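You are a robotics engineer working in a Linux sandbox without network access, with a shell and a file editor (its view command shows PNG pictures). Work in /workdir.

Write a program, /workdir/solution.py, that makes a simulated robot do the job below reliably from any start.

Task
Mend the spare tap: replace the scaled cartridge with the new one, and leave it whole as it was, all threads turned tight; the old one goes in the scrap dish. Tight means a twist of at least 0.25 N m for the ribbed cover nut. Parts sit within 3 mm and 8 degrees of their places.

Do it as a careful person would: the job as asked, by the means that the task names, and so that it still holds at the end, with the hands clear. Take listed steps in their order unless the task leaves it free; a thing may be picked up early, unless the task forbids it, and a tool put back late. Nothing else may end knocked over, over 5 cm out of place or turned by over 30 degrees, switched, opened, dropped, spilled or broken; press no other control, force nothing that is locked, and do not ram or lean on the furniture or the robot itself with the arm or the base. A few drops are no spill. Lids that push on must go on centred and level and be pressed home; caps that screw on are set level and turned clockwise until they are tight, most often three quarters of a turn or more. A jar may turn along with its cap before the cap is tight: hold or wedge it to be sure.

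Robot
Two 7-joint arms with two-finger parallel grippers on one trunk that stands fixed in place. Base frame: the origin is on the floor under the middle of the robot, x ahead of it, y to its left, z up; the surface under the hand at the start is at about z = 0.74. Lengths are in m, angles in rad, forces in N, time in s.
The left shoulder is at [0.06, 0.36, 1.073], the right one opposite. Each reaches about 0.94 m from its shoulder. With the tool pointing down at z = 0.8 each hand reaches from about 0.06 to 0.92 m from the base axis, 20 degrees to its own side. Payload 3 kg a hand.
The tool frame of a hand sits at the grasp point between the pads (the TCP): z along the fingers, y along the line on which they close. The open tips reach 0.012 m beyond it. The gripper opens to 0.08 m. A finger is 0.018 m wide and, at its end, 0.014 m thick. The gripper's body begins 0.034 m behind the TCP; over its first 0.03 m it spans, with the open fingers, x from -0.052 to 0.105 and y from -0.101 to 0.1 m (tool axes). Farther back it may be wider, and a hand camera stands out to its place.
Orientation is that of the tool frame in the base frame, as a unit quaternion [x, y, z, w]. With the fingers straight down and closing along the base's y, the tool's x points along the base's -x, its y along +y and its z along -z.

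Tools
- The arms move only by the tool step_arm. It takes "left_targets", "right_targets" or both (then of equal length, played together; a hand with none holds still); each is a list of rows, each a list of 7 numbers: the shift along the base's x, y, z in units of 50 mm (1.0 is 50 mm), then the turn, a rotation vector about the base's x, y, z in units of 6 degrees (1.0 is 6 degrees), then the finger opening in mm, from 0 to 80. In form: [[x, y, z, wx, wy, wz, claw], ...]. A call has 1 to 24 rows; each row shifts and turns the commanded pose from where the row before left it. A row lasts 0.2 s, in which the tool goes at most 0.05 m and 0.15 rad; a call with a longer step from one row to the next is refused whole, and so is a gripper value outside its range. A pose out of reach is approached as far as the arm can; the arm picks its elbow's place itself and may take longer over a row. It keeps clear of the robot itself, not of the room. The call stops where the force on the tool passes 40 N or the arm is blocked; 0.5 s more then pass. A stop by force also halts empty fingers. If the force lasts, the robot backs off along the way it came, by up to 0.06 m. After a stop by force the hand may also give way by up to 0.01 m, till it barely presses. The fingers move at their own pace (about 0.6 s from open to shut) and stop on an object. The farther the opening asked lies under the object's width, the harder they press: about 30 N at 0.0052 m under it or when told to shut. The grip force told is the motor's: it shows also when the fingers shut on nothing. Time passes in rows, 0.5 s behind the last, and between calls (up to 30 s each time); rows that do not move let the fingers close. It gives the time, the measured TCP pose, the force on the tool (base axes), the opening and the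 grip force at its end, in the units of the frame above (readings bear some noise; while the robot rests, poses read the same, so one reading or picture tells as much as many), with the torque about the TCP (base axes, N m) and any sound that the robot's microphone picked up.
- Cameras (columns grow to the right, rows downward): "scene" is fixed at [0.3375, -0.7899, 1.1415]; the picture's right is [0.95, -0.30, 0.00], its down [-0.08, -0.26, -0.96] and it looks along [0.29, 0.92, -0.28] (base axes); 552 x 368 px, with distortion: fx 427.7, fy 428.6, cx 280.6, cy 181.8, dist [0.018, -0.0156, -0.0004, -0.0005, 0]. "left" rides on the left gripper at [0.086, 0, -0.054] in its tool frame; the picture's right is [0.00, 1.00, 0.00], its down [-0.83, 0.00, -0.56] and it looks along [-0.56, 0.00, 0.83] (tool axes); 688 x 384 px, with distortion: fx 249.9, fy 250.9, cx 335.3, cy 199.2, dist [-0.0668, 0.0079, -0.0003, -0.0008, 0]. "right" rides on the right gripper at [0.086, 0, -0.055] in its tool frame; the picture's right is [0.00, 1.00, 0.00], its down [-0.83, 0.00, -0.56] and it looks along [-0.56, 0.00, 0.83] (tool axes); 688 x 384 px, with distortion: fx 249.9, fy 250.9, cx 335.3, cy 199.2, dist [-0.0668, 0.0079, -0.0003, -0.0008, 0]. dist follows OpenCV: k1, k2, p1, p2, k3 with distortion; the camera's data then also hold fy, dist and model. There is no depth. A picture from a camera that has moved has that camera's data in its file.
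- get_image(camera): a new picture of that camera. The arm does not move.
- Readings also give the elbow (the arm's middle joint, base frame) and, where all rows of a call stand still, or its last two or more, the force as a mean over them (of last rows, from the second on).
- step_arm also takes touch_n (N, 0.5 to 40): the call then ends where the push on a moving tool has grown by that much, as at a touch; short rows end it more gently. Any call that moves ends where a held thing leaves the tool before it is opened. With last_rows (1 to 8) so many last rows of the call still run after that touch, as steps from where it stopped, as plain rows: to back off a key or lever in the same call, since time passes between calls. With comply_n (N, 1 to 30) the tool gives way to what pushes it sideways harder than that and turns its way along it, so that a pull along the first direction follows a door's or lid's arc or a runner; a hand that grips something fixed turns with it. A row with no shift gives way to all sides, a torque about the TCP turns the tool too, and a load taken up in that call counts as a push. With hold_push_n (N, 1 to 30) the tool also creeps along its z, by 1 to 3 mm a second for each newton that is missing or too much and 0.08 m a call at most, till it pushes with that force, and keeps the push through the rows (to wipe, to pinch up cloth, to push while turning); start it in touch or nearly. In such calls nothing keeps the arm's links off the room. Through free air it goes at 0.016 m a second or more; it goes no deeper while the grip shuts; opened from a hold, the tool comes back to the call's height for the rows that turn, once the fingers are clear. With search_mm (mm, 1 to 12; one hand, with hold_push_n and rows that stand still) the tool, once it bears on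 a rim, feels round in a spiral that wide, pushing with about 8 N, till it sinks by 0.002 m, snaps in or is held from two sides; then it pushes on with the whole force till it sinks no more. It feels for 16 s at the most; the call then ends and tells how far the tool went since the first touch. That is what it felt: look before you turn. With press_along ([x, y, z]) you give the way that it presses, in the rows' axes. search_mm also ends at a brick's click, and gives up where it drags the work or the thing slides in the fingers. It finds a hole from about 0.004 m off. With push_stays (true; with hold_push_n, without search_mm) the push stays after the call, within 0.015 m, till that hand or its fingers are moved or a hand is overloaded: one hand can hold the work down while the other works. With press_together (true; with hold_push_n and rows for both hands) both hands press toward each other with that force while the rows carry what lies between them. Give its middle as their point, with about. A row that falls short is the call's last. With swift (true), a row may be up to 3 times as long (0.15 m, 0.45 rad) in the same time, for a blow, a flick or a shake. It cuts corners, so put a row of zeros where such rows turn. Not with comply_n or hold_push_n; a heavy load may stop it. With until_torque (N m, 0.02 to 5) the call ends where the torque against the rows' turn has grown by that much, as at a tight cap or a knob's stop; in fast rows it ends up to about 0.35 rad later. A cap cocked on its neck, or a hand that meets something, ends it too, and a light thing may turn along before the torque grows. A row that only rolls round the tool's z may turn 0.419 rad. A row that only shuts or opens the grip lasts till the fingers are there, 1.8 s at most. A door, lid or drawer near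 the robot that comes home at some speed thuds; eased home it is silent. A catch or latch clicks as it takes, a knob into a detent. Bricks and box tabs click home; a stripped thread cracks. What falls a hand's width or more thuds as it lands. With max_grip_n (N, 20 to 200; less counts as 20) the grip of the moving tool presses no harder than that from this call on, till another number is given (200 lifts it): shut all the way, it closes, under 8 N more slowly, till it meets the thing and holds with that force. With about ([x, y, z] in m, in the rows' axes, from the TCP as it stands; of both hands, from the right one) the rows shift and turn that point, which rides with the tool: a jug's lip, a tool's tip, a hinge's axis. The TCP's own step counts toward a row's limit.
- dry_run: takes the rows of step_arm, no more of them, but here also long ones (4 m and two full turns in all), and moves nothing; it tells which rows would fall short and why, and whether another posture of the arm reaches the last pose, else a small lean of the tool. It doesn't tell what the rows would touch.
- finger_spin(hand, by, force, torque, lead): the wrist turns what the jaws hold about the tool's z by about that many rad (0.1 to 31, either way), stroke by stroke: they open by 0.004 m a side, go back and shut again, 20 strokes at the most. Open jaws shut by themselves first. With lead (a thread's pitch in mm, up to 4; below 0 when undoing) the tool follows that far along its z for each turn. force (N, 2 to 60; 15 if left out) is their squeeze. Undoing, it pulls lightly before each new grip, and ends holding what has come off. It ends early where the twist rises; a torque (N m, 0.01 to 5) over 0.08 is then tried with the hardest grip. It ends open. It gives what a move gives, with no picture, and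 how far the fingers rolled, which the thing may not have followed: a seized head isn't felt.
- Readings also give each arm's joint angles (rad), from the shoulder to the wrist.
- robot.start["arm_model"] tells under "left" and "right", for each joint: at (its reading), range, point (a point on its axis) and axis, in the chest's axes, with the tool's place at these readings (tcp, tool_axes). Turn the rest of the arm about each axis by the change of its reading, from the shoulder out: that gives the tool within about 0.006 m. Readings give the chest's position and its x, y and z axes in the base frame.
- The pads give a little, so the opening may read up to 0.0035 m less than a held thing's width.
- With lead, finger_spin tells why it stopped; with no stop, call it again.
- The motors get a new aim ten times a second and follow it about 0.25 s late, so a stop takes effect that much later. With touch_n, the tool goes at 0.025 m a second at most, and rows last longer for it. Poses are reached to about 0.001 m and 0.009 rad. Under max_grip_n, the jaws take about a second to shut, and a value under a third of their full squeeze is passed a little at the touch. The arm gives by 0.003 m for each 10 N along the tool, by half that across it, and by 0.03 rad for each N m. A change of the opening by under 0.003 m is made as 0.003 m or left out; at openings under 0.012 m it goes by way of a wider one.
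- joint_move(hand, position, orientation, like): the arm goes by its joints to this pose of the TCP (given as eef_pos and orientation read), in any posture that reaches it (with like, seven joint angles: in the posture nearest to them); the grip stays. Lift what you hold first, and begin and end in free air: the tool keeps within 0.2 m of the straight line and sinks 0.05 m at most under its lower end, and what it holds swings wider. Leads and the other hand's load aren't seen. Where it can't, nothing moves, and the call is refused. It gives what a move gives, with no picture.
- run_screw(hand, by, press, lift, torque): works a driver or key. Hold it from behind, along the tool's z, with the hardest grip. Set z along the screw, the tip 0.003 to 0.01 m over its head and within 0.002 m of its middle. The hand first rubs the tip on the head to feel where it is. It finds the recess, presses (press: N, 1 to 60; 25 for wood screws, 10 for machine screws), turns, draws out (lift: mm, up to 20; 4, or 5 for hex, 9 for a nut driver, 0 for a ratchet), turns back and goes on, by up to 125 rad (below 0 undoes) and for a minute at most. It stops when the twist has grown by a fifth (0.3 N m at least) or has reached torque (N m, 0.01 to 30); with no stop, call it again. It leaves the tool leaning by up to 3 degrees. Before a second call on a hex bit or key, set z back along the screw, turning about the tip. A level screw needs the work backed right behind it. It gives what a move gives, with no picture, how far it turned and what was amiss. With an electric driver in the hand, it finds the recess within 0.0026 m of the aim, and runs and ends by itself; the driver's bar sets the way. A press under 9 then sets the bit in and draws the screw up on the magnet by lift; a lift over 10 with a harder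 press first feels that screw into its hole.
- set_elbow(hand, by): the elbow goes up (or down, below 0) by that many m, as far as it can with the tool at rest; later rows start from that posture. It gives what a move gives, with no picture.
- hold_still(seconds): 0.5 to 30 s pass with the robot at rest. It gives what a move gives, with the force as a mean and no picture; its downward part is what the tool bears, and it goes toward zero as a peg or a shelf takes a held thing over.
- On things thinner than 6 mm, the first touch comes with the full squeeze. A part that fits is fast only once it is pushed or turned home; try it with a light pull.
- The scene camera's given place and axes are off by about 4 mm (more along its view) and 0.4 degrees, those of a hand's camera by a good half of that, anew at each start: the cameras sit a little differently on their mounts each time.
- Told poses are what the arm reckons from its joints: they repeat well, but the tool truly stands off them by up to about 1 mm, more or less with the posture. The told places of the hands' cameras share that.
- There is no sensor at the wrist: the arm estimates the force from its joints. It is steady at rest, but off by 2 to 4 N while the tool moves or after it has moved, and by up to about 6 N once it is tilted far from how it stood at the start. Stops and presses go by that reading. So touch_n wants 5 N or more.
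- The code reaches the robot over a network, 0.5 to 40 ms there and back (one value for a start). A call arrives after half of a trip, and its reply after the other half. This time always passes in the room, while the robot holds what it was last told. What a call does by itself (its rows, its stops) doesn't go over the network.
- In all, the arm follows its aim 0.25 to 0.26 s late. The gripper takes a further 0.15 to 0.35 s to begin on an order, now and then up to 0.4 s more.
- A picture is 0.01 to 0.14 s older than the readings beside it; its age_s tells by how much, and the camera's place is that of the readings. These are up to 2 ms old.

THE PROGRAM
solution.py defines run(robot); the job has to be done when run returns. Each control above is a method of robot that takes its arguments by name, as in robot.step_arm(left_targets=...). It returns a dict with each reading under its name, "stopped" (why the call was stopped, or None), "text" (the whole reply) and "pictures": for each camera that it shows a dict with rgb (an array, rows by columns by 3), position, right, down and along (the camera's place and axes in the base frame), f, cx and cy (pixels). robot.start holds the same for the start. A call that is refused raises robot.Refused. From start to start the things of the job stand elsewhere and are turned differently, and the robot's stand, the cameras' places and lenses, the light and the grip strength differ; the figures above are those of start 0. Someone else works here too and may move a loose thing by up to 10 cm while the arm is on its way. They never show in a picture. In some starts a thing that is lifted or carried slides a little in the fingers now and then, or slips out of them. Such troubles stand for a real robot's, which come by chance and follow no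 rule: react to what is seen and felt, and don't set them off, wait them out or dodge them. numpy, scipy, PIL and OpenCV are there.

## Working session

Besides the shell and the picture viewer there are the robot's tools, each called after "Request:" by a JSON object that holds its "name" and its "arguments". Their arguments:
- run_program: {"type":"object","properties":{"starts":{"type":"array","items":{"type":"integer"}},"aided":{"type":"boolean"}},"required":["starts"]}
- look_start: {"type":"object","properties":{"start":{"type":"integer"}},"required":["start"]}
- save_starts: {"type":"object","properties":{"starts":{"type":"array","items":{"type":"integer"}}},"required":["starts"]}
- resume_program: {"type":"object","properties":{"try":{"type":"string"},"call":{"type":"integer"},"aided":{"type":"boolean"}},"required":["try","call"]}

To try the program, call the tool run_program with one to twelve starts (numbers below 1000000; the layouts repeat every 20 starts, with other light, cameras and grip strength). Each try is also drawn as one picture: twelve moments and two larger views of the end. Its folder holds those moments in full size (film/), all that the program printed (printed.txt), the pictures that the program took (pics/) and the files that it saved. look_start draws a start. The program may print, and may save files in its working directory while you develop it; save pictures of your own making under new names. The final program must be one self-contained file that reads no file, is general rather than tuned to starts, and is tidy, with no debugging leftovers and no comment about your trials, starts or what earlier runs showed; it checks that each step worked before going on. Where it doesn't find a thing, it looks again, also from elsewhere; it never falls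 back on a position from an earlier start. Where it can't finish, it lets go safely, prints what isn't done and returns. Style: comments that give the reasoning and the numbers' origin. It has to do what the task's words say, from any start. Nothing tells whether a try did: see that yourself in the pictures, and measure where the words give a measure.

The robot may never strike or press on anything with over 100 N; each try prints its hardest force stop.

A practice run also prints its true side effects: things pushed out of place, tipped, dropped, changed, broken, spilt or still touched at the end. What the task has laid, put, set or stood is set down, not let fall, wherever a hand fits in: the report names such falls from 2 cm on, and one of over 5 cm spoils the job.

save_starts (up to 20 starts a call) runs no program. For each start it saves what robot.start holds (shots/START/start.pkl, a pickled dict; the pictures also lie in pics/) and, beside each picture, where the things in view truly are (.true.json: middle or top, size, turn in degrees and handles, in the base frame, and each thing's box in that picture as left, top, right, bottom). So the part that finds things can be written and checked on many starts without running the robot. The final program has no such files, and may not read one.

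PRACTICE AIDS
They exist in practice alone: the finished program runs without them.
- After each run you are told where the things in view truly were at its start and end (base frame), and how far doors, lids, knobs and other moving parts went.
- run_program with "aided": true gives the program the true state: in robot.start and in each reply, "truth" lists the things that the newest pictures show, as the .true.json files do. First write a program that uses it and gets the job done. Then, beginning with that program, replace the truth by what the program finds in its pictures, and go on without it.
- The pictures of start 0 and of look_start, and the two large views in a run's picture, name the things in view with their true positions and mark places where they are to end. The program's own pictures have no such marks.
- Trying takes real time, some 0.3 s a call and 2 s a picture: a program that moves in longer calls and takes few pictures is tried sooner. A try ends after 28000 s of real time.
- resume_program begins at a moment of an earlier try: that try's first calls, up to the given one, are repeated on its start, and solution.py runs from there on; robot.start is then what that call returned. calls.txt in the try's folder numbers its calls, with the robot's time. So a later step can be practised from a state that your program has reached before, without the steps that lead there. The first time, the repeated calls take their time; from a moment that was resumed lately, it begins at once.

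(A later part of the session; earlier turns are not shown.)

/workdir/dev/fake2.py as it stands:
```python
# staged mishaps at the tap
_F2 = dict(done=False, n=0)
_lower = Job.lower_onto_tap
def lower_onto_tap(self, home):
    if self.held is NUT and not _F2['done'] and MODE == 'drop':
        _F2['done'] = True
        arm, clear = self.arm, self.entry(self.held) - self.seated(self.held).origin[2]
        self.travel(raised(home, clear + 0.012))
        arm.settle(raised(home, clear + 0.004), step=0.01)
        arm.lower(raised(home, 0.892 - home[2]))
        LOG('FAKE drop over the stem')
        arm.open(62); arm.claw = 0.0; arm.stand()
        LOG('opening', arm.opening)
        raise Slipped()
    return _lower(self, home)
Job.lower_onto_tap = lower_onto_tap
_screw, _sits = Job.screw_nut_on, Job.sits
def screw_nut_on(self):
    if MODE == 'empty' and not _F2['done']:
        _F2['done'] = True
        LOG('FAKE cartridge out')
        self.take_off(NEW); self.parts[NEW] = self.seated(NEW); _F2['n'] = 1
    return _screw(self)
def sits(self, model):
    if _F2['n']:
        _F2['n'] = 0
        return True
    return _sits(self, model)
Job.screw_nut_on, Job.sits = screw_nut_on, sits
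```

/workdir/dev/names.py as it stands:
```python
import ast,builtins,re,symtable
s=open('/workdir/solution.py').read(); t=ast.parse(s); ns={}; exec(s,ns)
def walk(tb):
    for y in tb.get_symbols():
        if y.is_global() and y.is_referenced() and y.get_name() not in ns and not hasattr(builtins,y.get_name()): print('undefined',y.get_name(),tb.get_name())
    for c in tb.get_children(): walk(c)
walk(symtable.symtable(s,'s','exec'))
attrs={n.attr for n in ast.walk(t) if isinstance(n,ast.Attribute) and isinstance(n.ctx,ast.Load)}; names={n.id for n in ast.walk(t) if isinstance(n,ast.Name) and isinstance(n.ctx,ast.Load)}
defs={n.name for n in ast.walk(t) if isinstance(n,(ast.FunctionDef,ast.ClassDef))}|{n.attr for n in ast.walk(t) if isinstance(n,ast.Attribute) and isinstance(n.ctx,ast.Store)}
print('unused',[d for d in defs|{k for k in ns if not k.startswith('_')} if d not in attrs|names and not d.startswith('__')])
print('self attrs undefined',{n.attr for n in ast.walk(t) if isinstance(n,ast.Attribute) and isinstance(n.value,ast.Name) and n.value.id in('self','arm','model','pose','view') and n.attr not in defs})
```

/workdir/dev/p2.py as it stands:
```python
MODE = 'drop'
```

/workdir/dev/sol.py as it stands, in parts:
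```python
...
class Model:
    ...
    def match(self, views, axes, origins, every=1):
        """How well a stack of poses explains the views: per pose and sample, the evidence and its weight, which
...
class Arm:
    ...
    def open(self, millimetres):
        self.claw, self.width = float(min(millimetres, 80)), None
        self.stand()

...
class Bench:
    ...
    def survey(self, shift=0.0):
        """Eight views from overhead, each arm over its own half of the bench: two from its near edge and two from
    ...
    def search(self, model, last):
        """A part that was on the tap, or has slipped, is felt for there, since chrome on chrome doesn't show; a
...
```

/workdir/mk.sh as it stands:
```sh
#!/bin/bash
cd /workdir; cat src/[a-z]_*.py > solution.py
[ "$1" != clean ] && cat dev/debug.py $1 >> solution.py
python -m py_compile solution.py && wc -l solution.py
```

```bash
cd /workdir; grep -v '~~' runs/062_start272/log.txt | cut -c1-170 | sed -n '/FAKE/,$p' | grep -v -E 'turn\(|grip\(0.051' | head -120; echo "MODE = 'empty'" > dev/p2.py; ./mk.sh "dev/p2.py dev/fake2.py"
```

```text
 461   FAKE drop over the stem
 464   opening 0.0086
 464   !! screw_nut_on Slipped()
 475   lower([517.6 -76.  870.    0.3   0. ]) -> True @[517.7 -76.1 884.3   0.1  -0.1] F[-0.4, 0.7, 2.4] T0.01 op38.6 g0.0
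 476 feel(cover nut) -> 0.0063 
 476 screw_nut_on()
 484     lower([517.6 -76.  870.    0.3   0. ]) -> True @[517.2 -76.4 884.1   0.3  -0.1] F[1.7, 2.0, 1.5] T0.02 op38.6 g0.0
 485   feel(cover nut) -> 0.0061 
 485   take_off(cover nut)
 493       lower([517.6 -76.  870.    0.3   0. ]) -> True @[517.7 -76.  884.2   0.    0. ] F[0.4, 0.2, 1.7] T0.06 op38.6 g0.1
 494     feel(cover nut) -> 0.0062 
 505     lower([ 517.6  -76.   868.  -188.6    0. ], 8) -> False @[ 517.9  -75.8  868.3 -188.5   -0.2] F[-1.7, 0.6, 1.0] T0.05 op69.6 g0.0
 513     set_down([[0.06631,[590. 100. 740.]],[0.0627,[550. 100. 740.]],..], -0.2285)
 524       lower([ 550.   100.   750.1 -133.    -0.2]) -> True @[ 550.7   99.4  766.  -132.9   -0.4] F[-0.7, 0.1, -0.1] T-0.09 op50.6 g38.1
 526      -> True 
 526    -> True 
 526  -> False 
 526 screw_nut_on()
 539     lower([517.6 -76.  897.5   0.3   0. ]) -> True @[518.4 -76.6 905.9   0.6  -0.5] F[0.6, -0.8, 1.2] T-0.05 op0.0 g31.1
 540   feel(new cartridge) -> 0.0004 
 540   inspect(cover nut, [550.7  99.4 755.5])
 546     candidates([V30,V31], cover nut) -> [P([551.1  99.2 740. ] y0.0 l0.0 ag0.53 ex1177 []),P([551.2  99.2 740. ] y0.0 l0.0 ag0.53 ex1177 []),..] 
 546    -> P([551.1  99.  740. ] y0.0 l0.0 ag0.53 ex1178 []) 
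 546   pick(cover nut, )
 546     plan_pick(cover nut, P([551.1  99.  740. ] y0.0 l0.0 ag0.53 ex1178 [])) -> [0.0708,left,..] 
 567     lower([551.1  99.  765.  -45.    0. ], 8) -> False @[551.9  98.9 764.8 -45.    0.1] F[-0.9, 1.3, 0.4] T-0.07 op73.4 g0.1
 573    -> True 
 588   lower([517.6 -76.  856.   11.4   0. ]) -> True @[518.6 -75.8 868.1  11.8  -0.2] F[0.6, 0.8, 3.2] T-0.08 op50.6 g39.2
 598     lower([517.6 -76.  870.    0.3   0. ]) -> True @[517.8 -76.4 884.3   0.3  -0.1] F[0.1, 0.1, 0.8] T-0.08 op38.6 g0.1
 599   feel(cover nut) -> 0.0063 
 605   lower([517.6 -76.  868.1  11.4   0. ], 8) -> False @[516.9 -76.3 868.   11.3   0.2] F[0.2, 0.1, 1.4] T-0.02 op69.6 g0.0
 700     << stopped stopped in row 14 (left hand): the torque grew by the amount asked; the commanded pose is now the measured one [0.5177, -0.0764, 0.8625]
 719   twist() -> 0.66 
 733     lower([517.6 -76.  870.    0.3   0. ]) -> True @[517.5 -76.3 878.2   0.2   0. ] F[-1.0, -0.7, -1.5] T-0.02 op39.6 g0.1
 734   feel(cover nut) -> 0.0002 
 742     lower([517.6 -76.  897.5   0.3   0. ]) -> True @[517.8 -76.4 905.9   0.2   0. ] F[1.0, 1.1, 0.8] T0.03 op0.0 g30.9
 743   feel(new cartridge) -> 0.0004 
 743  -> True 
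 743 press_handle_on()
 743   inspect(handle, [ 425.  -171.   765.2])
 749     candidates([V33,V34], handle) -> [P([ 440.8 -170.8  740. ] y-178.0 l0.0 ag0.88 ex3299 []),P([ 440.8 -170.7  740. ] y-177.8 l0.0 ag0.88 ex3298 []),..] 
 749    -> P([ 440.5 -170.4  740. ] y-178.4 l0.0 ag0.88 ex3301 []) 
 749   pick(handle, )
 749     plan_pick(handle, P([ 440.5 -170.4  740. ] y-178.4 l0.0 ag0.88 ex3301 [])) -> [0.06099,left,..] 
 763     lower([ 440.5 -170.4  759.     1.6    0. ], 8) -> True @[ 440.2 -171.6  779.8    1.3   -0.2] F[0.0, 0.4, 1.8] T-0.07 op65.8 g0.0
 764    -> False 
 764  -> False 
 764 press_handle_on()
 764   inspect(handle, [ 425.5 -170.8  764. ])
 770     candidates([V36,V37], handle) -> [P([ 490.3 -194.7  748.8] y-173.6 l25.0 ag0.80 ex2892 []),P([ 397.4 -196.4  740. ] y-1.4 l0.0 ag0.31 ex864 [])] 
 776     candidates([V38,V39], handle) -> [P([ 490.7 -193.5  748.8] y-172.7 l25.0 ag0.78 ex2908 []),P([ 490.6 -193.9  748.8] y-173.2 l25.0 ag0.78 ex2899 []),..] 
 776    -> P([ 490.7 -193.7  748.8] y-172.9 l25.0 ag0.78 ex2913 []) 
 776   turn_over(handle)
 776     pick(handle, )
 776       plan_pick(handle, P([ 490.7 -193.7  748.8] y-172.9 l25.0 ag0.78 ex2913 [])) -> [0.04923,left,..] 
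 798       lower([ 485.3 -194.4  759.5 -172.9   30. ], 8) -> False @[ 486.7 -195.3  758.5 -172.6   30. ] F[-1.3, 0.4, 1.3] T-0.1 op53.8 g0.1
 803       grip(0.044) -> True @[ 486.1 -194.5  759.7 -172.6   29.9] F[0.4, 0.6, 2.0] T-0.15 op43.9 g40.4
 804      -> True 
 804     set_down([[0.06631,[590. 100. 740.]],[0.0627,[550. 100. 740.]],..], 6)
 808         << stopped stopped in row 5 (left hand): the held thing left the tool; the commanded pose is now the measured one [0.4861, -0.1935, 0.8883]
 808       !! set_down Slipped()
 808     !! turn_over Slipped()
 808   !! press_handle_on Slipped()
 824   lower([517.6 -76.  907.3   0.3   0. ]) -> False @[516.8 -76.4 906.1   0.    0. ] F[0.4, 1.0, 1.3] T-0.05 op0.0 g25.7
 824 feel(handle) -> -0.0092 
 824 inspect(handle, [ 486.1 -193.6  888.4])
 836   candidates([V41,V42], handle) -> [P([ 477.6 -185.9  748.8] y166.1 l25.0 ag0.66 ex2241 []),P([ 477.3 -186.2  748.8] y165.7 l25.0 ag0.65 ex2235 [])] 
 848   candidates([V43,V44], handle) -> [P([ 478.1 -186.9  748.8] y165.9 l25.0 ag0.68 ex2240 []),P([ 477.9 -187.   748.8] y165.7 l25.0 ag0.68 ex2236 [])] 
 848  -> P([ 478.3 -187.1  748.8] y165.8 l25.0 ag0.68 ex2246 []) 
 848 press_handle_on()
 848   inspect(handle, [ 455.3 -181.3  764.2])
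 859     candidates([V45,V46], handle) -> [P([ 478.5 -187.   748.8] y165.5 l25.0 ag0.69 ex2275 []),P([ 478.3 -186.8  748.8] y165.7 l25.0 ag0.69 ex2270 [])] 
 859    -> P([ 478.5 -186.9  748.8] y165.6 l25.0 ag0.69 ex2276 []) 
 859   turn_over(handle)
 859     pick(handle, )
 859       plan_pick(handle, P([ 478.5 -186.9  748.8] y165.6 l25.0 ag0.69 ex2276 [])) -> [0.02164,left,..] 
 878       lower([ 430.5 -174.6  764.4  -14.4    0. ], 8) -> False @[ 430.5 -174.5  764.   -14.3    0. ] F[-0.9, 0.8, 0.9] T-0.03 op43.0 g0.1
 883       grip(0.021) -> True @[ 429.9 -174.9  765.2  -14.8    0. ] F[-0.2, 2.1, 2.5] T-0.04 op19.7 g39.5
 884      -> True 
 884     set_down([[0.06631,[590. 100. 740.]],[0.0627,[550. 100. 740.]],..], 24)
 894         << stopped stopped in row 6 (left hand): the held thing left the tool; the commanded pose is now the measured one [0.5898, 0.0989, 0.8056]
 894       !! set_down Slipped()
 894     !! turn_over Slipped()
 894   !! press_handle_on Slipped()
 907   lower([517.6 -76.  907.3   0.3   0. ]) -> False @[517.6 -76.1 906.5   0.3   0. ] F[-0.1, 0.3, 0.1] T0.03 op0.0 g27.5
 908 feel(handle) -> -0.0088 
 908 inspect(handle, [589.8  99.  805.5])
 915   candidates([V48,V49], handle) -> [P([564.   67.8 740. ] y43.6 l0.0 ag0.86 ex3195 []),P([564.5  68.2 740. ] y44.0 l0.0 ag0.86 ex3182 []),..] 
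 926   candidates([V50,V51], handle) -> [P([564.2  68.4 740. ] y43.6 l0.0 ag0.84 ex3225 []),P([564.3  68.7 740. ] y43.5 l0.0 ag0.84 ex3222 []),..] 
 926  -> P([564.   68.8 740. ] y43.3 l0.0 ag0.84 ex3237 []) 
 926 press_handle_on()
 926   inspect(handle, [574.9  79.1 764. ])
 937     candidates([V52,V53], handle) -> [P([564.1  68.2 740. ] y43.5 l0.0 ag0.84 ex3209 []),P([563.9  68.  740. ] y43.5 l0.0 ag0.84 ex3207 []),..] 
 937    -> P([563.8  68.6 740. ] y43.3 l0.0 ag0.84 ex3210 []) 
 937   pick(handle, )
 937     plan_pick(handle, P([563.8  68.6 740. ] y43.3 l0.0 ag0.84 ex3210 [])) -> [0.0648,left,..] 
 955     lower([ 563.8   68.6  759.  -136.7    0. ], 8) -> False @[ 563.6   68.6  758.2 -136.9   -0.2] F[-1.3, -0.7, 0.7] T-0.04 op65.8 g0.0
 958     grip(0.044) -> True @[ 563.6   68.4  758.7 -136.6   -0.1] F[-0.3, 0.0, 2.0] T-0.09 op43.7 g40.1
 959    -> True 
 971   lower([517.8 -76.  881.7   0.4  -0.1]) -> True @[518.9 -75.5 888.6   0.3  -0.3] F[0.6, -0.9, 1.4] T0.03 op43.7 g40.2
 971   work_in([517.8 -76.  887.7   0.4  -0.1], 0.003) -> 0.0009 
 982     lower([517.6 -76.  907.3   0.3   0. ]) -> True @[517.8 -76.2 917.2   0.3   0.2] F[-0.6, 0.1, 3.9] T0.01 op0.0 g31.7
 984       << heard: snap
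 985       << heard: pop
 986   feel(handle, 25) -> 0.0019 
 987       << heard: snap
 995     lower([517.6 -76.  907.3   0.3   0. ]) -> True @[517.6 -76.2 915.6   0.2   0.1] F[-0.5, 0.0, 0.7] T-0.02 op0.0 g31.2
 996   feel(handle, 0) -> 0.0003 
1002   final handle P([517.5 -75.7 869. ] y-178.5 l0.0 ag0.89 ex3293 []) 
1002  -> True 
1002 scrap_old()
1002   inspect(scrap dish, [418.2  55.  751. ])
1008     candidates([V57,V58], scrap dish) -> [P([419.4  53.2 740. ] y-89.2 l0.0 ag0.55 ex4588 []),P([423.1  55.8 740. ] y-91.0 l0.0 ag0.45 ex3795 []),..] 
1008    -> P([418.7  53.7 740. ] y-90.8 l0.0 ag0.65 ex5413 []) 
1008   inspect(scaled cartridge, [417.1  54.9 789. ])
1013     candidates([V59,V60], scaled cartridge) -> [P([417.3  54.2 744. ] y0.0 l0.0 ag0.47 ex519 []),P([417.3  54.1 744. ] y0.0 l0.0 ag0.47 ex519 [])] 
1013    -> P([416.9  54.3 744. ] y-14.5 l0.0 ag0.49 ex528 []) 
1013  -> True 
1018 END tap P([517.6 -76.  740. ] y-179.7 l0.0) left mount [-0.0011 -0.0005 -0.0004  0.0084 -0.0025  0.0001] pics 61 real 706 cpu 103
1825 solution.py
```

Request:
{"name": "run_program", "arguments": {"starts": [270,274]}}

```text
start 270: the program ran to its end; ended at 1116 s after 697 calls; force stops 0; side effects: none; picture: runs/063_start270/film.png
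truly, at the start (base frame, m): new cartridge middle [0.381, 0.062, 0.774], turned -88.0 degrees; ribbed cover nut middle [0.518, 0.024, 0.852], turned -90.0 degrees; tap handle middle [0.479, 0.024, 0.892], turned -90.0 degrees; scrap dish top [0.467, -0.12, 0.744], turned 73.0 degrees; filter housing middle [0.553, 0.319, 0.8], turned 90.0 degrees; filter housing middle [0.623, 0.409, 0.8], turned 90.0 degrees; filter housing middle [0.503, 0.409, 0.8], turned 90.0 degrees; swan-neck spout middle [0.35, 0.386, 0.833], turned -90.0 degrees; scrap dish middle [0.467, -0.12, 0.751], turned -107.0 degrees; leaflet middle [0.723, 0.042, 0.873], turned -89.0 degrees; inlet elbow middle [0.386, 0.436, 0.769], turned -90.0 degrees
truly, at the end (base frame, m): ribbed cover nut middle [0.518, 0.024, 0.852], turned -161.0 degrees; tap handle middle [0.479, 0.023, 0.892], turned -89.0 degrees; scaled cartridge middle [0.465, -0.12, 0.778], turned -150.0 degrees; scrap dish top [0.467, -0.12, 0.744], turned 73.0 degrees; swan-neck spout middle [0.35, 0.386, 0.833], turned -90.0 degrees; inlet elbow middle [0.386, 0.436, 0.769], turned -90.0 degrees; vent stopper middle [0.378, 0.484, 0.764], turned -90.0 degrees; filter housing middle [0.503, 0.409, 0.8], turned 90.0 degrees; flow knob middle [0.378, 0.579, 0.75], turned 90.0 degrees; fitting stand middle [0.378, 0.434, 0.752], turned -90.0 degrees; red tea towel middle [0.528, -0.564, 0.763], its own corners [[0.494, -0.48, 0.741], [0.435, -0.569, 0.742], [0.495, -0.685, 0.754], [0.663, -0.484, 0.741]], 19% lying open; filter housing middle [0.553, 0.319, 0.8], turned 90.0 degrees; filter housing middle [0.623, 0.409, 0.8], turned 90.0 degrees; sealing ring middle [0.378, 0.716, 0.758], turned 90.0 degrees
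The new cartridge could not be taken where it had been seen.
The cover nut stands a twist of 0.67 N m.
The cover nut stands a twist of 0.70 N m.
The tap is mended.

start 274: the program ran to its end; ended at 1252 s after 735 calls; force stops 0; side effects: none; picture: runs/063_start274/film.png
truly, at the start (base frame, m): new cartridge middle [0.334, -0.126, 0.774], turned 129.0 degrees; ribbed cover nut middle [0.518, -0.126, 0.852], turned -90.0 degrees; tap handle middle [0.479, -0.126, 0.892], turned -90.0 degrees; scrap dish top [0.398, -0.237, 0.744], turned 101.0 degrees; swan-neck spout middle [0.35, 0.236, 0.833], turned -90.0 degrees; filter housing middle [0.553, 0.169, 0.8], turned 90.0 degrees; filter housing middle [0.503, 0.259, 0.8], turned 90.0 degrees; inlet elbow middle [0.386, 0.286, 0.769], turned -90.0 degrees
truly, at the end (base frame, m): ribbed cover nut middle [0.518, -0.126, 0.852], turned 137.0 degrees; tap handle middle [0.479, -0.127, 0.892], turned -89.0 degrees; scaled cartridge middle [0.398, -0.242, 0.778], turned -41.0 degrees; scrap dish top [0.398, -0.237, 0.744], turned 101.0 degrees; sealing ring middle [0.378, 0.566, 0.758], turned 90.0 degrees; flow knob middle [0.378, 0.429, 0.75], turned 90.0 degrees; swan-neck spout middle [0.35, 0.236, 0.833], turned -90.0 degrees; vent stopper middle [0.378, 0.334, 0.764], turned -90.0 degrees; sealing ring middle [0.378, 0.654, 0.758], turned 90.0 degrees; inlet elbow middle [0.386, 0.286, 0.769], turned -90.0 degrees; ring rest middle [0.378, 0.654, 0.748], turned -90.0 degrees; filter housing middle [0.503, 0.259, 0.8], turned 90.0 degrees
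The cover nut stands a twist of 0.70 N m.
The cover nut stands a twist of 0.58 N m.
The tap is mended.
```

```bash
cd /workdir; for s in 270 274; do echo == $s; grep -v '~~' runs/063_start$s/log.txt | cut -c1-130 | sed -n '/FAKE/,$p' | grep -E 'FAKE|feel\(|twist|seat_new|screw_nut_on|take_off|survey|press_handle|!!|stopped' | head -50; done; diff -r src_v6 src
```

```text
== 270
 368 FAKE cartridge out
 368 take_off(new cartridge)
 397 screw_nut_on()
 456   feel(cover nut) -> 0.0066 
 568     << stopped stopped in row 15 (right hand): the torque grew by the amount asked; the commanded pose is now the measured on
 587   twist() -> 0.67 
 600   feel(cover nut) -> 0.0006 
 609   feel(new cartridge) -> -0.008 
 609 screw_nut_on()
 618   feel(cover nut) -> 0.0004 
 618   take_off(cover nut)
 628     feel(cover nut) -> 0.0004 
 748 screw_nut_on()
 761   feel(new cartridge) -> -0.0086 
 761   seat_new()
 770     feel(new cartridge) -> -0.009 
 820     feel(new cartridge) -> 0.0007 
 820 screw_nut_on()
 830   feel(new cartridge) -> 0.0009 
 887   feel(cover nut) -> 0.0065 
 996     << stopped stopped in row 14 (right hand): the torque grew by the amount asked; the commanded pose is now the measured on
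1015   twist() -> 0.7 
1028   feel(cover nut) -> 0.0005 
1038   feel(new cartridge) -> 0.0007 
1038 press_handle_on()
1082       << stopped stopped in row 2 (right hand): it sank and bears again, or is held from two sides; the commanded pose is now
1096   feel(handle, 25) -> 0.0021 
1106   feel(handle, 0) -> 0.0011 
== 274
 382 FAKE cartridge out
 382 take_off(new cartridge)
 410 screw_nut_on()
 475   feel(cover nut) -> 0.0066 
 528     << stopped stopped in row 18 (right hand): the torque grew by the amount asked; the commanded pose is now the measured on
 581     << stopped stopped in row 24 (right hand): the torque grew by the amount asked; the commanded pose is now the measured on
 600   twist() -> 0.7 
 613   feel(cover nut) -> 0.0005 
 622   feel(new cartridge) -> -0.0084 
 622 screw_nut_on()
 633   feel(cover nut) -> 0.0006 
 633   take_off(cover nut)
 643     feel(cover nut) -> 0.0007 
 785 screw_nut_on()
 798   feel(new cartridge) -> -0.0091 
 798   seat_new()
 808     feel(new cartridge) -> -0.0086 
 856     feel(new cartridge) -> 0.001 
 856 screw_nut_on()
 866   feel(new cartridge) -> 0.0008 
 928   feel(cover nut) -> 0.0151 
 953   feel(cover nut) -> 0.0151 
 986   feel(cover nut) -> 0.0151 
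1014   feel(cover nut) -> 0.0066 
1130     << stopped stopped in row 14 (right hand): the torque grew by the amount asked; the commanded pose is now the measured on
1151   twist() -> 0.58 
1165   feel(cover nut) -> 0.0004 
1174   feel(new cartridge) -> 0.0009 
1174 press_handle_on()
1224   feel(handle, 25) -> 0.0023 
1233   feel(handle, 0) -> 0.001 
1242   feel(handle, 0) -> 0.0013 
diff -r src_v6/c_model.py src/c_model.py
249c249,250
<     part's telling colours; the likeliest first. The blur is a quarter of a part's width."""
---
>     part's telling colours; the likeliest first. The blur is a quarter of a part's width. A part in the open gives
>     about 0.4; an eighth of that is asked, since the tap or a leaflet may hide it from most of the views."""
261,262c262,263
<         value[:] = (np.ma.median(layers, 0) + layers.min(0)).filled(0) / 2 * (layers.count(0) >= min(2, len(views)))
<     peaks = np.argwhere((values == ndimage.maximum_filter(values, 7)) & (values > 0.08))
---
>         value[:] = (layers.mean(0) + layers.min(0)).filled(0) / 2 * (layers.count(0) >= min(2, len(views)))
>     peaks = np.argwhere((values == ndimage.maximum_filter(values, 7)) & (values > 0.05))
diff -r src_v6/f_bench.py src/f_bench.py
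221c221
<         places = places[:8] if near is None else places[:5] + [near]
---
>         places = places[:16] if near is None else places[:5] + [near]
diff -r src_v6/g_job.py src/g_job.py
33c33,34
<         dishes, spares = self.candidates(views, DISH), self.candidates(views, NEW)
---
>         # The filter's housings show more blue than the spare does, but neither its white collar nor its brass stem.
>         dishes, spares = self.candidates(views, DISH), sorted(self.candidates(views, NEW), key=lambda p: -p.agrees)
209a211,214
>     def sits(self, model):
>         """Whether the part is felt at its seat: the nut to half a turn of its thread, the cartridge to 2 mm."""
>         return abs(self.feel(model) - self.zero) < (PITCH / 2 if model is NUT else 0.002)
> 
223c228
<         return abs(self.feel(NEW) - self.zero) < 0.002
---
>         return self.sits(NEW)
236a242,245
>         """The nut would screw on just as well over an empty bore, so the cartridge is felt for before and after."""
>         if not (self.on_tap(self.parts[NUT]) or self.sits(NEW)):
>             self.seat_new()
>             return False
264c273
<                 return abs(self.feel(NUT) - self.zero) < PITCH / 2  # a cocked nut is stiff too, but stands higher
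---
>                 return self.sits(NUT) and self.sits(NEW)  # a cocked nut is stiff too, but stands higher
292a302,305
>     def round_stem(self):
>         """Whether the fingers are over the tap, with their tips lower than the top of a seated cartridge."""
>         return apart(self.arm.pose.origin, self.tap.origin) < 0.03 and self.arm.height - TIPS < self.entry(NUT)
> 
294c307,308
<         """After a failed attempt: what is still held is set down, and what has slipped is found again."""
---
>         """After a failed attempt: what is still held is set down, and what has slipped is found again. Fingers that
>         have closed further may still hold their part, unless they are round the cartridge in the tap."""
298c312
<         if self.held and arm.opening > 0.004:
---
>         if self.held and arm.opening > 0.004 and (arm.width or not self.round_stem()):
```

```bash
cd /workdir; cat > dev/audit.py <<'EOF'
import glob,re,sys,collections
import numpy as np
runs=[r for p in sys.argv[1:] for r in sorted(glob.glob(f'/workdir/runs/{p}_start*'))]
st=collections.defaultdict(list)
for r in runs:
    try: L=open(r+'/log.txt').read().split('\n')
    except OSError: continue
    s=int(r.split('start')[1]); slipped=any('Slipped' in l for l in L)
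    c=collections.Counter(m.group(1) for l in L if (m:=re.match(r' *\d+ (prepare|take_off|scrap_old|seat_new|screw_nut_on|press_handle_on)\(',l)))
    extra={k:v for k,v in c.items() if v>dict(take_off=2,scrap_old=2).get(k,1)}
    sv=sum('survey(' in l for l in L)-c['prepare']
    if (extra or sv) and not slipped: print(s,s%20,extra,'surveys',sv,open(r+'/printed.txt').read().replace('\n',' ')[:90])
    cur=None; fell=False
    for l in L:
        if 'Slipped' in l: fell=True
        if m:=re.search(r'inspect\(([a-z ]+),',l): cur=m.group(1)
        if cur and not fell and (m:=re.match(r' *\d+ +-> P\(.*ag([-\d.]+) ex([-\d]+)',l)):
            st[cur+' agrees'].append((float(m.group(1)),s)); st[cur+' explains'].append((float(m.group(2)),s))
        if m:=re.search(r'twist\(\) -> ([-\d.]+)',l): st['twist'].append((float(m.group(1)),s))
        if m:=re.search(r'final handle P\(.*\] y([-\d.]+)',l): st['handle yaw'].append((round((float(m.group(1))+360)%360-180,1),s))
        if m:=re.search(r'feel\(new cartridge\) -> ([-\d.e]+)',l): st['feel new'].append((round(float(m.group(1))*1000,1),s))
        if m:=re.search(r'feel\(handle, 0\) -> ([-\d.e]+)',l): st['feel handle'].append((round(float(m.group(1))*1000,1),s))
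        if not fell and (m:=re.search(r'plan_pick\(([a-z ]+),.*-> \[([-\d.e]+)',l)): st['pick '+m.group(1)].append((round(float(m.group(2)),3),s))
for k,v in sorted(st.items()):
    v.sort(); print(k,len(v),'low',v[:4],'median',v[len(v)//2][0],'high',v[-2:])
EOF
python3 dev/audit.py 055 056 057 058 061
```

```text
231 11 {'press_handle_on': 3} surveys 0 The cover nut stands a twist of 0.65 N m. The handle could not be taken where it had been 
233 13 {'seat_new': 2} surveys 0 The cover nut stands a twist of 0.65 N m. The tap is mended. 
240 0 {'seat_new': 2, 'press_handle_on': 2} surveys 0 The cover nut stands a twist of 0.73 N m. The handle could not be taken where it had been 
243 3 {'press_handle_on': 2} surveys 0 The cover nut stands a twist of 0.76 N m. The handle could not be taken where it had been 
247 7 {'screw_nut_on': 2} surveys 0 The cover nut could not be taken where it had been seen. The cover nut stands a twist of 0
251 11 {'seat_new': 2} surveys 0 The cover nut stands a twist of 0.67 N m. The tap is mended. 
253 13 {'seat_new': 2} surveys 0 The cover nut stands a twist of 0.86 N m. The tap is mended. 
260 0 {'seat_new': 2} surveys 0 The cover nut stands a twist of 0.59 N m. The tap is mended. 
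271 11 {'prepare': 3} surveys 0 Not done: find the tap, the dish and the spare; pull the handle off; unscrew the cover nut
272 12 {'seat_new': 2} surveys 0 The cover nut stands a twist of 0.79 N m. The tap is mended. 
cover nut agrees 33 low [(0.62, 245), (0.71, 248), (0.72, 253), (0.75, 240)] median 0.89 high [(0.96, 246), (0.97, 241)]
cover nut explains 33 low [(1340.0, 245), (1400.0, 248), (1406.0, 253), (1432.0, 243)] median 1611.0 high [(1694.0, 241), (1700.0, 246)]
feel handle 35 low [(-0.7, 272), (-0.5, 256), (-0.2, 259), (-0.1, 268)] median 0.9 high [(1.2, 270), (1.3, 257)]
feel new 40 low [(-8.9, 268), (0.0, 250), (0.4, 255), (0.4, 256)] median 0.6 high [(1.1, 270), (1.2, 237)]
handle agrees 36 low [(0.79, 237), (0.8, 243), (0.81, 243), (0.81, 247)] median 0.85 high [(0.89, 231), (0.89, 242)]
handle explains 36 low [(2925.0, 243), (2940.0, 256), (2953.0, 243), (2960.0, 247)] median 3135.0 high [(3344.0, 231), (3358.0, 264)]
handle yaw 34 low [(-2.8, 264), (-1.1, 259), (-0.9, 251), (-0.8, 256)] median 0.3 high [(3.3, 260), (3.7, 267)]
new cartridge agrees 73 low [(0.64, 240), (0.65, 231), (0.66, 251), (0.67, 240)] median 0.72 high [(0.77, 265), (0.78, 272)]
new cartridge explains 73 low [(829.0, 231), (851.0, 247), (851.0, 251), (858.0, 231)] median 920.0 high [(993.0, 260), (995.0, 265)]
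pick cover nut 33 low [(0.07, 257), (0.07, 258), (0.07, 267), (0.07, 272)] median 0.071 high [(0.071, 269), (0.071, 270)]
pick handle 71 low [(-0.0, 231), (0.061, 272), (0.065, 231), (0.065, 231)] median 0.065 high [(0.068, 270), (0.068, 272)]
pick new cartridge 38 low [(-0.086, 231), (-0.08, 251), (-0.013, 240), (-0.01, 260)] median 0.074 high [(0.074, 270), (0.074, 272)]
pick scaled cartridge 34 low [(0.074, 231), (0.074, 233), (0.074, 237), (0.074, 240)] median 0.074 high [(0.074, 270), (0.074, 272)]
scaled cartridge agrees 32 low [(0.41, 245), (0.42, 233), (0.43, 243), (0.43, 247)] median 0.49 high [(0.53, 257), (0.54, 272)]
scaled cartridge explains 32 low [(442.0, 265), (457.0, 245), (472.0, 249), (484.0, 250)] median 526.0 high [(570.0, 264), (574.0, 244)]
scrap dish agrees 66 low [(0.5, 240), (0.54, 260), (0.6, 270), (0.61, 233)] median 0.86 high [(1.0, 251), (1.0, 272)]
scrap dish explains 66 low [(4179.0, 240), (4529.0, 260), (5054.0, 270), (5107.0, 233)] median 7217.0 high [(8339.0, 231), (8345.0, 252)]
twist 42 low [(0.02, 251), (0.08, 257), (0.15, 256), (0.17, 262)] median 0.65 high [(0.92, 267), (0.93, 258)]
```

```bash
cd /workdir; for r in 061_start272 057_start253 057_start251; do echo == $r; grep -v '~~' runs/$r/log.txt | sed -n '/seat_new()/,/screw_nut_on()/p' | grep -v -E 'candidates|turn\(' | cut -c1-190 | head -32; done
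```

```text
== 061_start272
 325 seat_new()
 325   inspect(new cartridge, [574.  115.4 765. ])
 331    -> P([573.7 116.1 740. ] y33.0 l0.0 ag0.73 ex929 []) 
 331   pick(new cartridge, )
 331     plan_pick(new cartridge, P([573.7 116.1 740. ] y33.0 l0.0 ag0.73 ex929 [])) -> [-0.007671,left,..] 
 345     lower([ 573.7  116.1  805.5 -147.    30. ], 8) -> False @[ 575.8  114.9  806.  -147.2   29.8] F[-0.4, 0.0, 1.4] T-0.12 op31.2 g0.0
 349     grip(0.009) -> True @[ 572.7  116.4  805.6 -146.9   30. ] F[-1.1, 0.2, 1.2] T-0.06 op8.4 g40.2
 350    -> True 
 350   set_down([[0.06632,[590. 100. 740.]],[0.06293,[550. 100. 740.]],..], 30)
 360     lower([ 589.5   99.5  790.6 -131.1   30. ]) -> True @[ 590.    99.3  805.4 -130.9   29.9] F[-0.9, 2.9, 3.4] T-0.17 op8.4 g40.0
 362    -> True 
 362  -> False 
 362 seat_new()
 362   inspect(new cartridge, [590.5  99.7 764.8])
 368    -> P([590.6  99.4 740. ] y51.0 l0.0 ag0.78 ex926 []) 
 368   pick(new cartridge, )
 368     plan_pick(new cartridge, P([590.6  99.4 740. ] y51.0 l0.0 ag0.78 ex926 [])) -> [0.0738,left,..] 
 378     lower([ 590.6   99.4  803.  -129.     0. ], 8) -> False @[ 591.   100.3  800.9 -128.8    0.2] F[0.1, -0.1, 0.3] T-0.01 op31.2 g0.1
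 382     grip(0.009) -> True @[ 590.    99.6  802.9 -129.2    0.2] F[-0.4, 0.3, 0.3] T-0.08 op8.4 g39.3
 383    -> True 
 396   lower([517.9 -76.1 881.4   0.    0.2]) -> True @[518.2 -76.2 888.    0.1   0. ] F[0.3, 0.1, 2.5] T0.08 op8.4 g39.9
 396   work_in([517.9 -76.1 887.4   0.    0.2], 0.0015) -> 0.0006016 
 407     lower([517.7 -76.1 897.5   0.2   0. ]) -> True @[517.9 -76.4 906.    0.1   0. ] F[-1.3, 1.4, 0.4] T-0.06 op0.0 g28.1
 408   feel(new cartridge) -> 0.0005 
 408  -> True 
 408 screw_nut_on()
== 057_start253
 298 seat_new()
 298   inspect(new cartridge, [535.  204.5 765. ])
 304    -> P([534.9 205.3 740. ] y87.0 l0.0 ag0.69 ex914 []) 
 304   pick(new cartridge, )
 308     plan_pick(new cartridge, P([534.9 205.3 740. ] y87.0 l0.0 ag0.69 ex914 [])) -> [0.031,right,..] 
 323     lower([534.9 205.3 803.   87.    0. ], 8) -> False @[535.  204.6 800.7  87.2   0. ] F[0.5, 0.0, -0.2] T0.03 op31.2 g0.1
 327     grip(0.009) -> True @[535.1 205.6 802.9  87.    0.2] F[0.1, 0.5, 1.4] T-0.06 op8.4 g44.9
 328    -> True 
 328   set_down([[0.07138,[540. 190. 740.]],[0.06642,[ 580. -100.  740.]],..], 0.241)
 332       !! reach right hand out of reach, approached as far as the arm can: row 1
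 337     lower([540.2 190.3 787.9  63.9   0.2]) -> True @[539.9 190.4 803.   63.8   0.2] F[-1.6, -2.3, 1.5] T0.02 op8.4 g45.0
 340    -> True 
 340  -> False 
 340 seat_new()
 340   inspect(new cartridge, [539.7 190.1 765.1])
 354    -> P([540.8 190.  740. ] y63.0 l0.0 ag0.71 ex935 []) 
 354   pick(new cartridge, )
 354     plan_pick(new cartridge, P([540.8 190.  740. ] y63.0 l0.0 ag0.71 ex935 [])) -> [0.0738,left,..] 
 366     lower([ 540.8  190.   803.  -117.     0. ], 8) -> False @[ 541.2  191.2  801.5 -116.7    0.1] F[-1.1, -0.8, 3.4] T0.09 op31.2 g0.1
 368     grip(0.009) -> True @[ 540.5  189.9  803.  -117.2   -0. ] F[-1.1, -0.8, 1.7] T-0.2 op8.4 g45.1
 369    -> True 
 383   lower([468.5  24.1 881.5   0.1  -0. ]) -> True @[468.5  24.6 888.2  -0.1  -0.1] F[0.4, 0.5, 1.5] T-0.06 op8.4 g45.2
 383   work_in([468.5  24.1 887.5   0.1  -0. ], 0.0015) -> 0.000699 
 394     lower([468.3  24.1 897.5   0.3   0. ]) -> True @[468.4  23.9 906.6   0.5  -0.1] F[0.4, 0.3, 0.6] T-0.1 op0.0 g32.2
 395   feel(new cartridge) -> 0.0011 
 395  -> True 
 395 screw_nut_on()
== 057_start251
 344 seat_new()
 344   inspect(new cartridge, [661.4  43.4 765. ])
 352    -> P([661.5  43.1 740. ] y111.0 l0.0 ag0.69 ex891 []) 
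 352   pick(new cartridge, )
 352     plan_pick(new cartridge, P([661.5  43.1 740. ] y111.0 l0.0 ag0.69 ex891 [])) -> [-0.08026,left,..] 
 366     lower([661.5  43.1 805.5 -69.   15. ], 8) -> False @[660.5  43.1 804.7 -69.   15. ] F[1.8, 0.2, 3.2] T-0.21 op19.2 g0.0
 368     grip(0.009) -> True @[661.5  43.7 805.7 -69.1  14.7] F[1.6, 0.4, 2.8] T-0.2 op8.4 g37.6
 369    -> True 
 369   set_down([[0.04485,[670. 270. 740.]],[0.03953,[690.  10. 740.]],..], 14.92)
 381     lower([540.  220.4 790.8 -76.3  14.9]) -> True @[540.5 219.9 805.7 -76.3  14.7] F[-0.2, 3.0, 2.7] T-0.28 op8.4 g37.6
 383    -> True 
 383  -> False 
 383 seat_new()
 383   inspect(new cartridge, [540.3 219.3 765. ])
 389    -> P([540.2 219.2 740. ] y102.0 l0.0 ag0.75 ex948 []) 
 389   pick(new cartridge, )
 389     plan_pick(new cartridge, P([540.2 219.2 740. ] y102.0 l0.0 ag0.75 ex948 [])) -> [0.0738,left,..] 
 400     lower([540.2 219.2 803.  -78.    0. ], 8) -> False @[540.1 218.6 801.5 -77.9   0.1] F[-0.3, 0.5, 2.9] T0.05 op31.5 g0.1
 402     grip(0.009) -> True @[540.4 219.2 803.2 -77.8   0.1] F[0.0, 2.3, 4.1] T-0.04 op8.4 g37.9
 403    -> True 
 414   lower([617.9 124.1 881.7  -0.1   0.1]) -> True @[618.5 124.  888.1  -0.1   0.6] F[-0.2, 0.1, 2.8] T-0.25 op8.4 g38.4
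 414   work_in([617.9 124.1 887.7  -0.1   0.1], 0.0015) -> 0.0004004 
 425     lower([617.9 124.1 897.5  -0.3   0. ]) -> True @[619.  124.4 906.   -0.6   0.1] F[0.7, 0.6, 1.7] T-0.07 op0.0 g26.8
 426   feel(new cartridge) -> 0.0005 
 426  -> True 
 426 screw_nut_on()
```

```bash
cd /workdir; ./mk.sh clean; awk 'length>120' solution.py; python3 dev/names.py; python3 -m py_compile solution.py && echo compiled; grep -n -i -E 'open\(|pickle|LOG\(|start [0-9]|trial|run [0-9]|FAKE' solution.py | grep -v -E 'arm\.open|def open'; cp solution.py dev/final_6.py
```

```text
1709 solution.py
unused ['run']
self attrs undefined set()
compiled
139:    """A hand camera's picture. Colours are a = log(red / green), b = log(blue / green) and the log of the
145:        log = np.log(cv2.GaussianBlur(picture['rgb'].astype(np.float32), (0, 0), 0.6) + 4)
```

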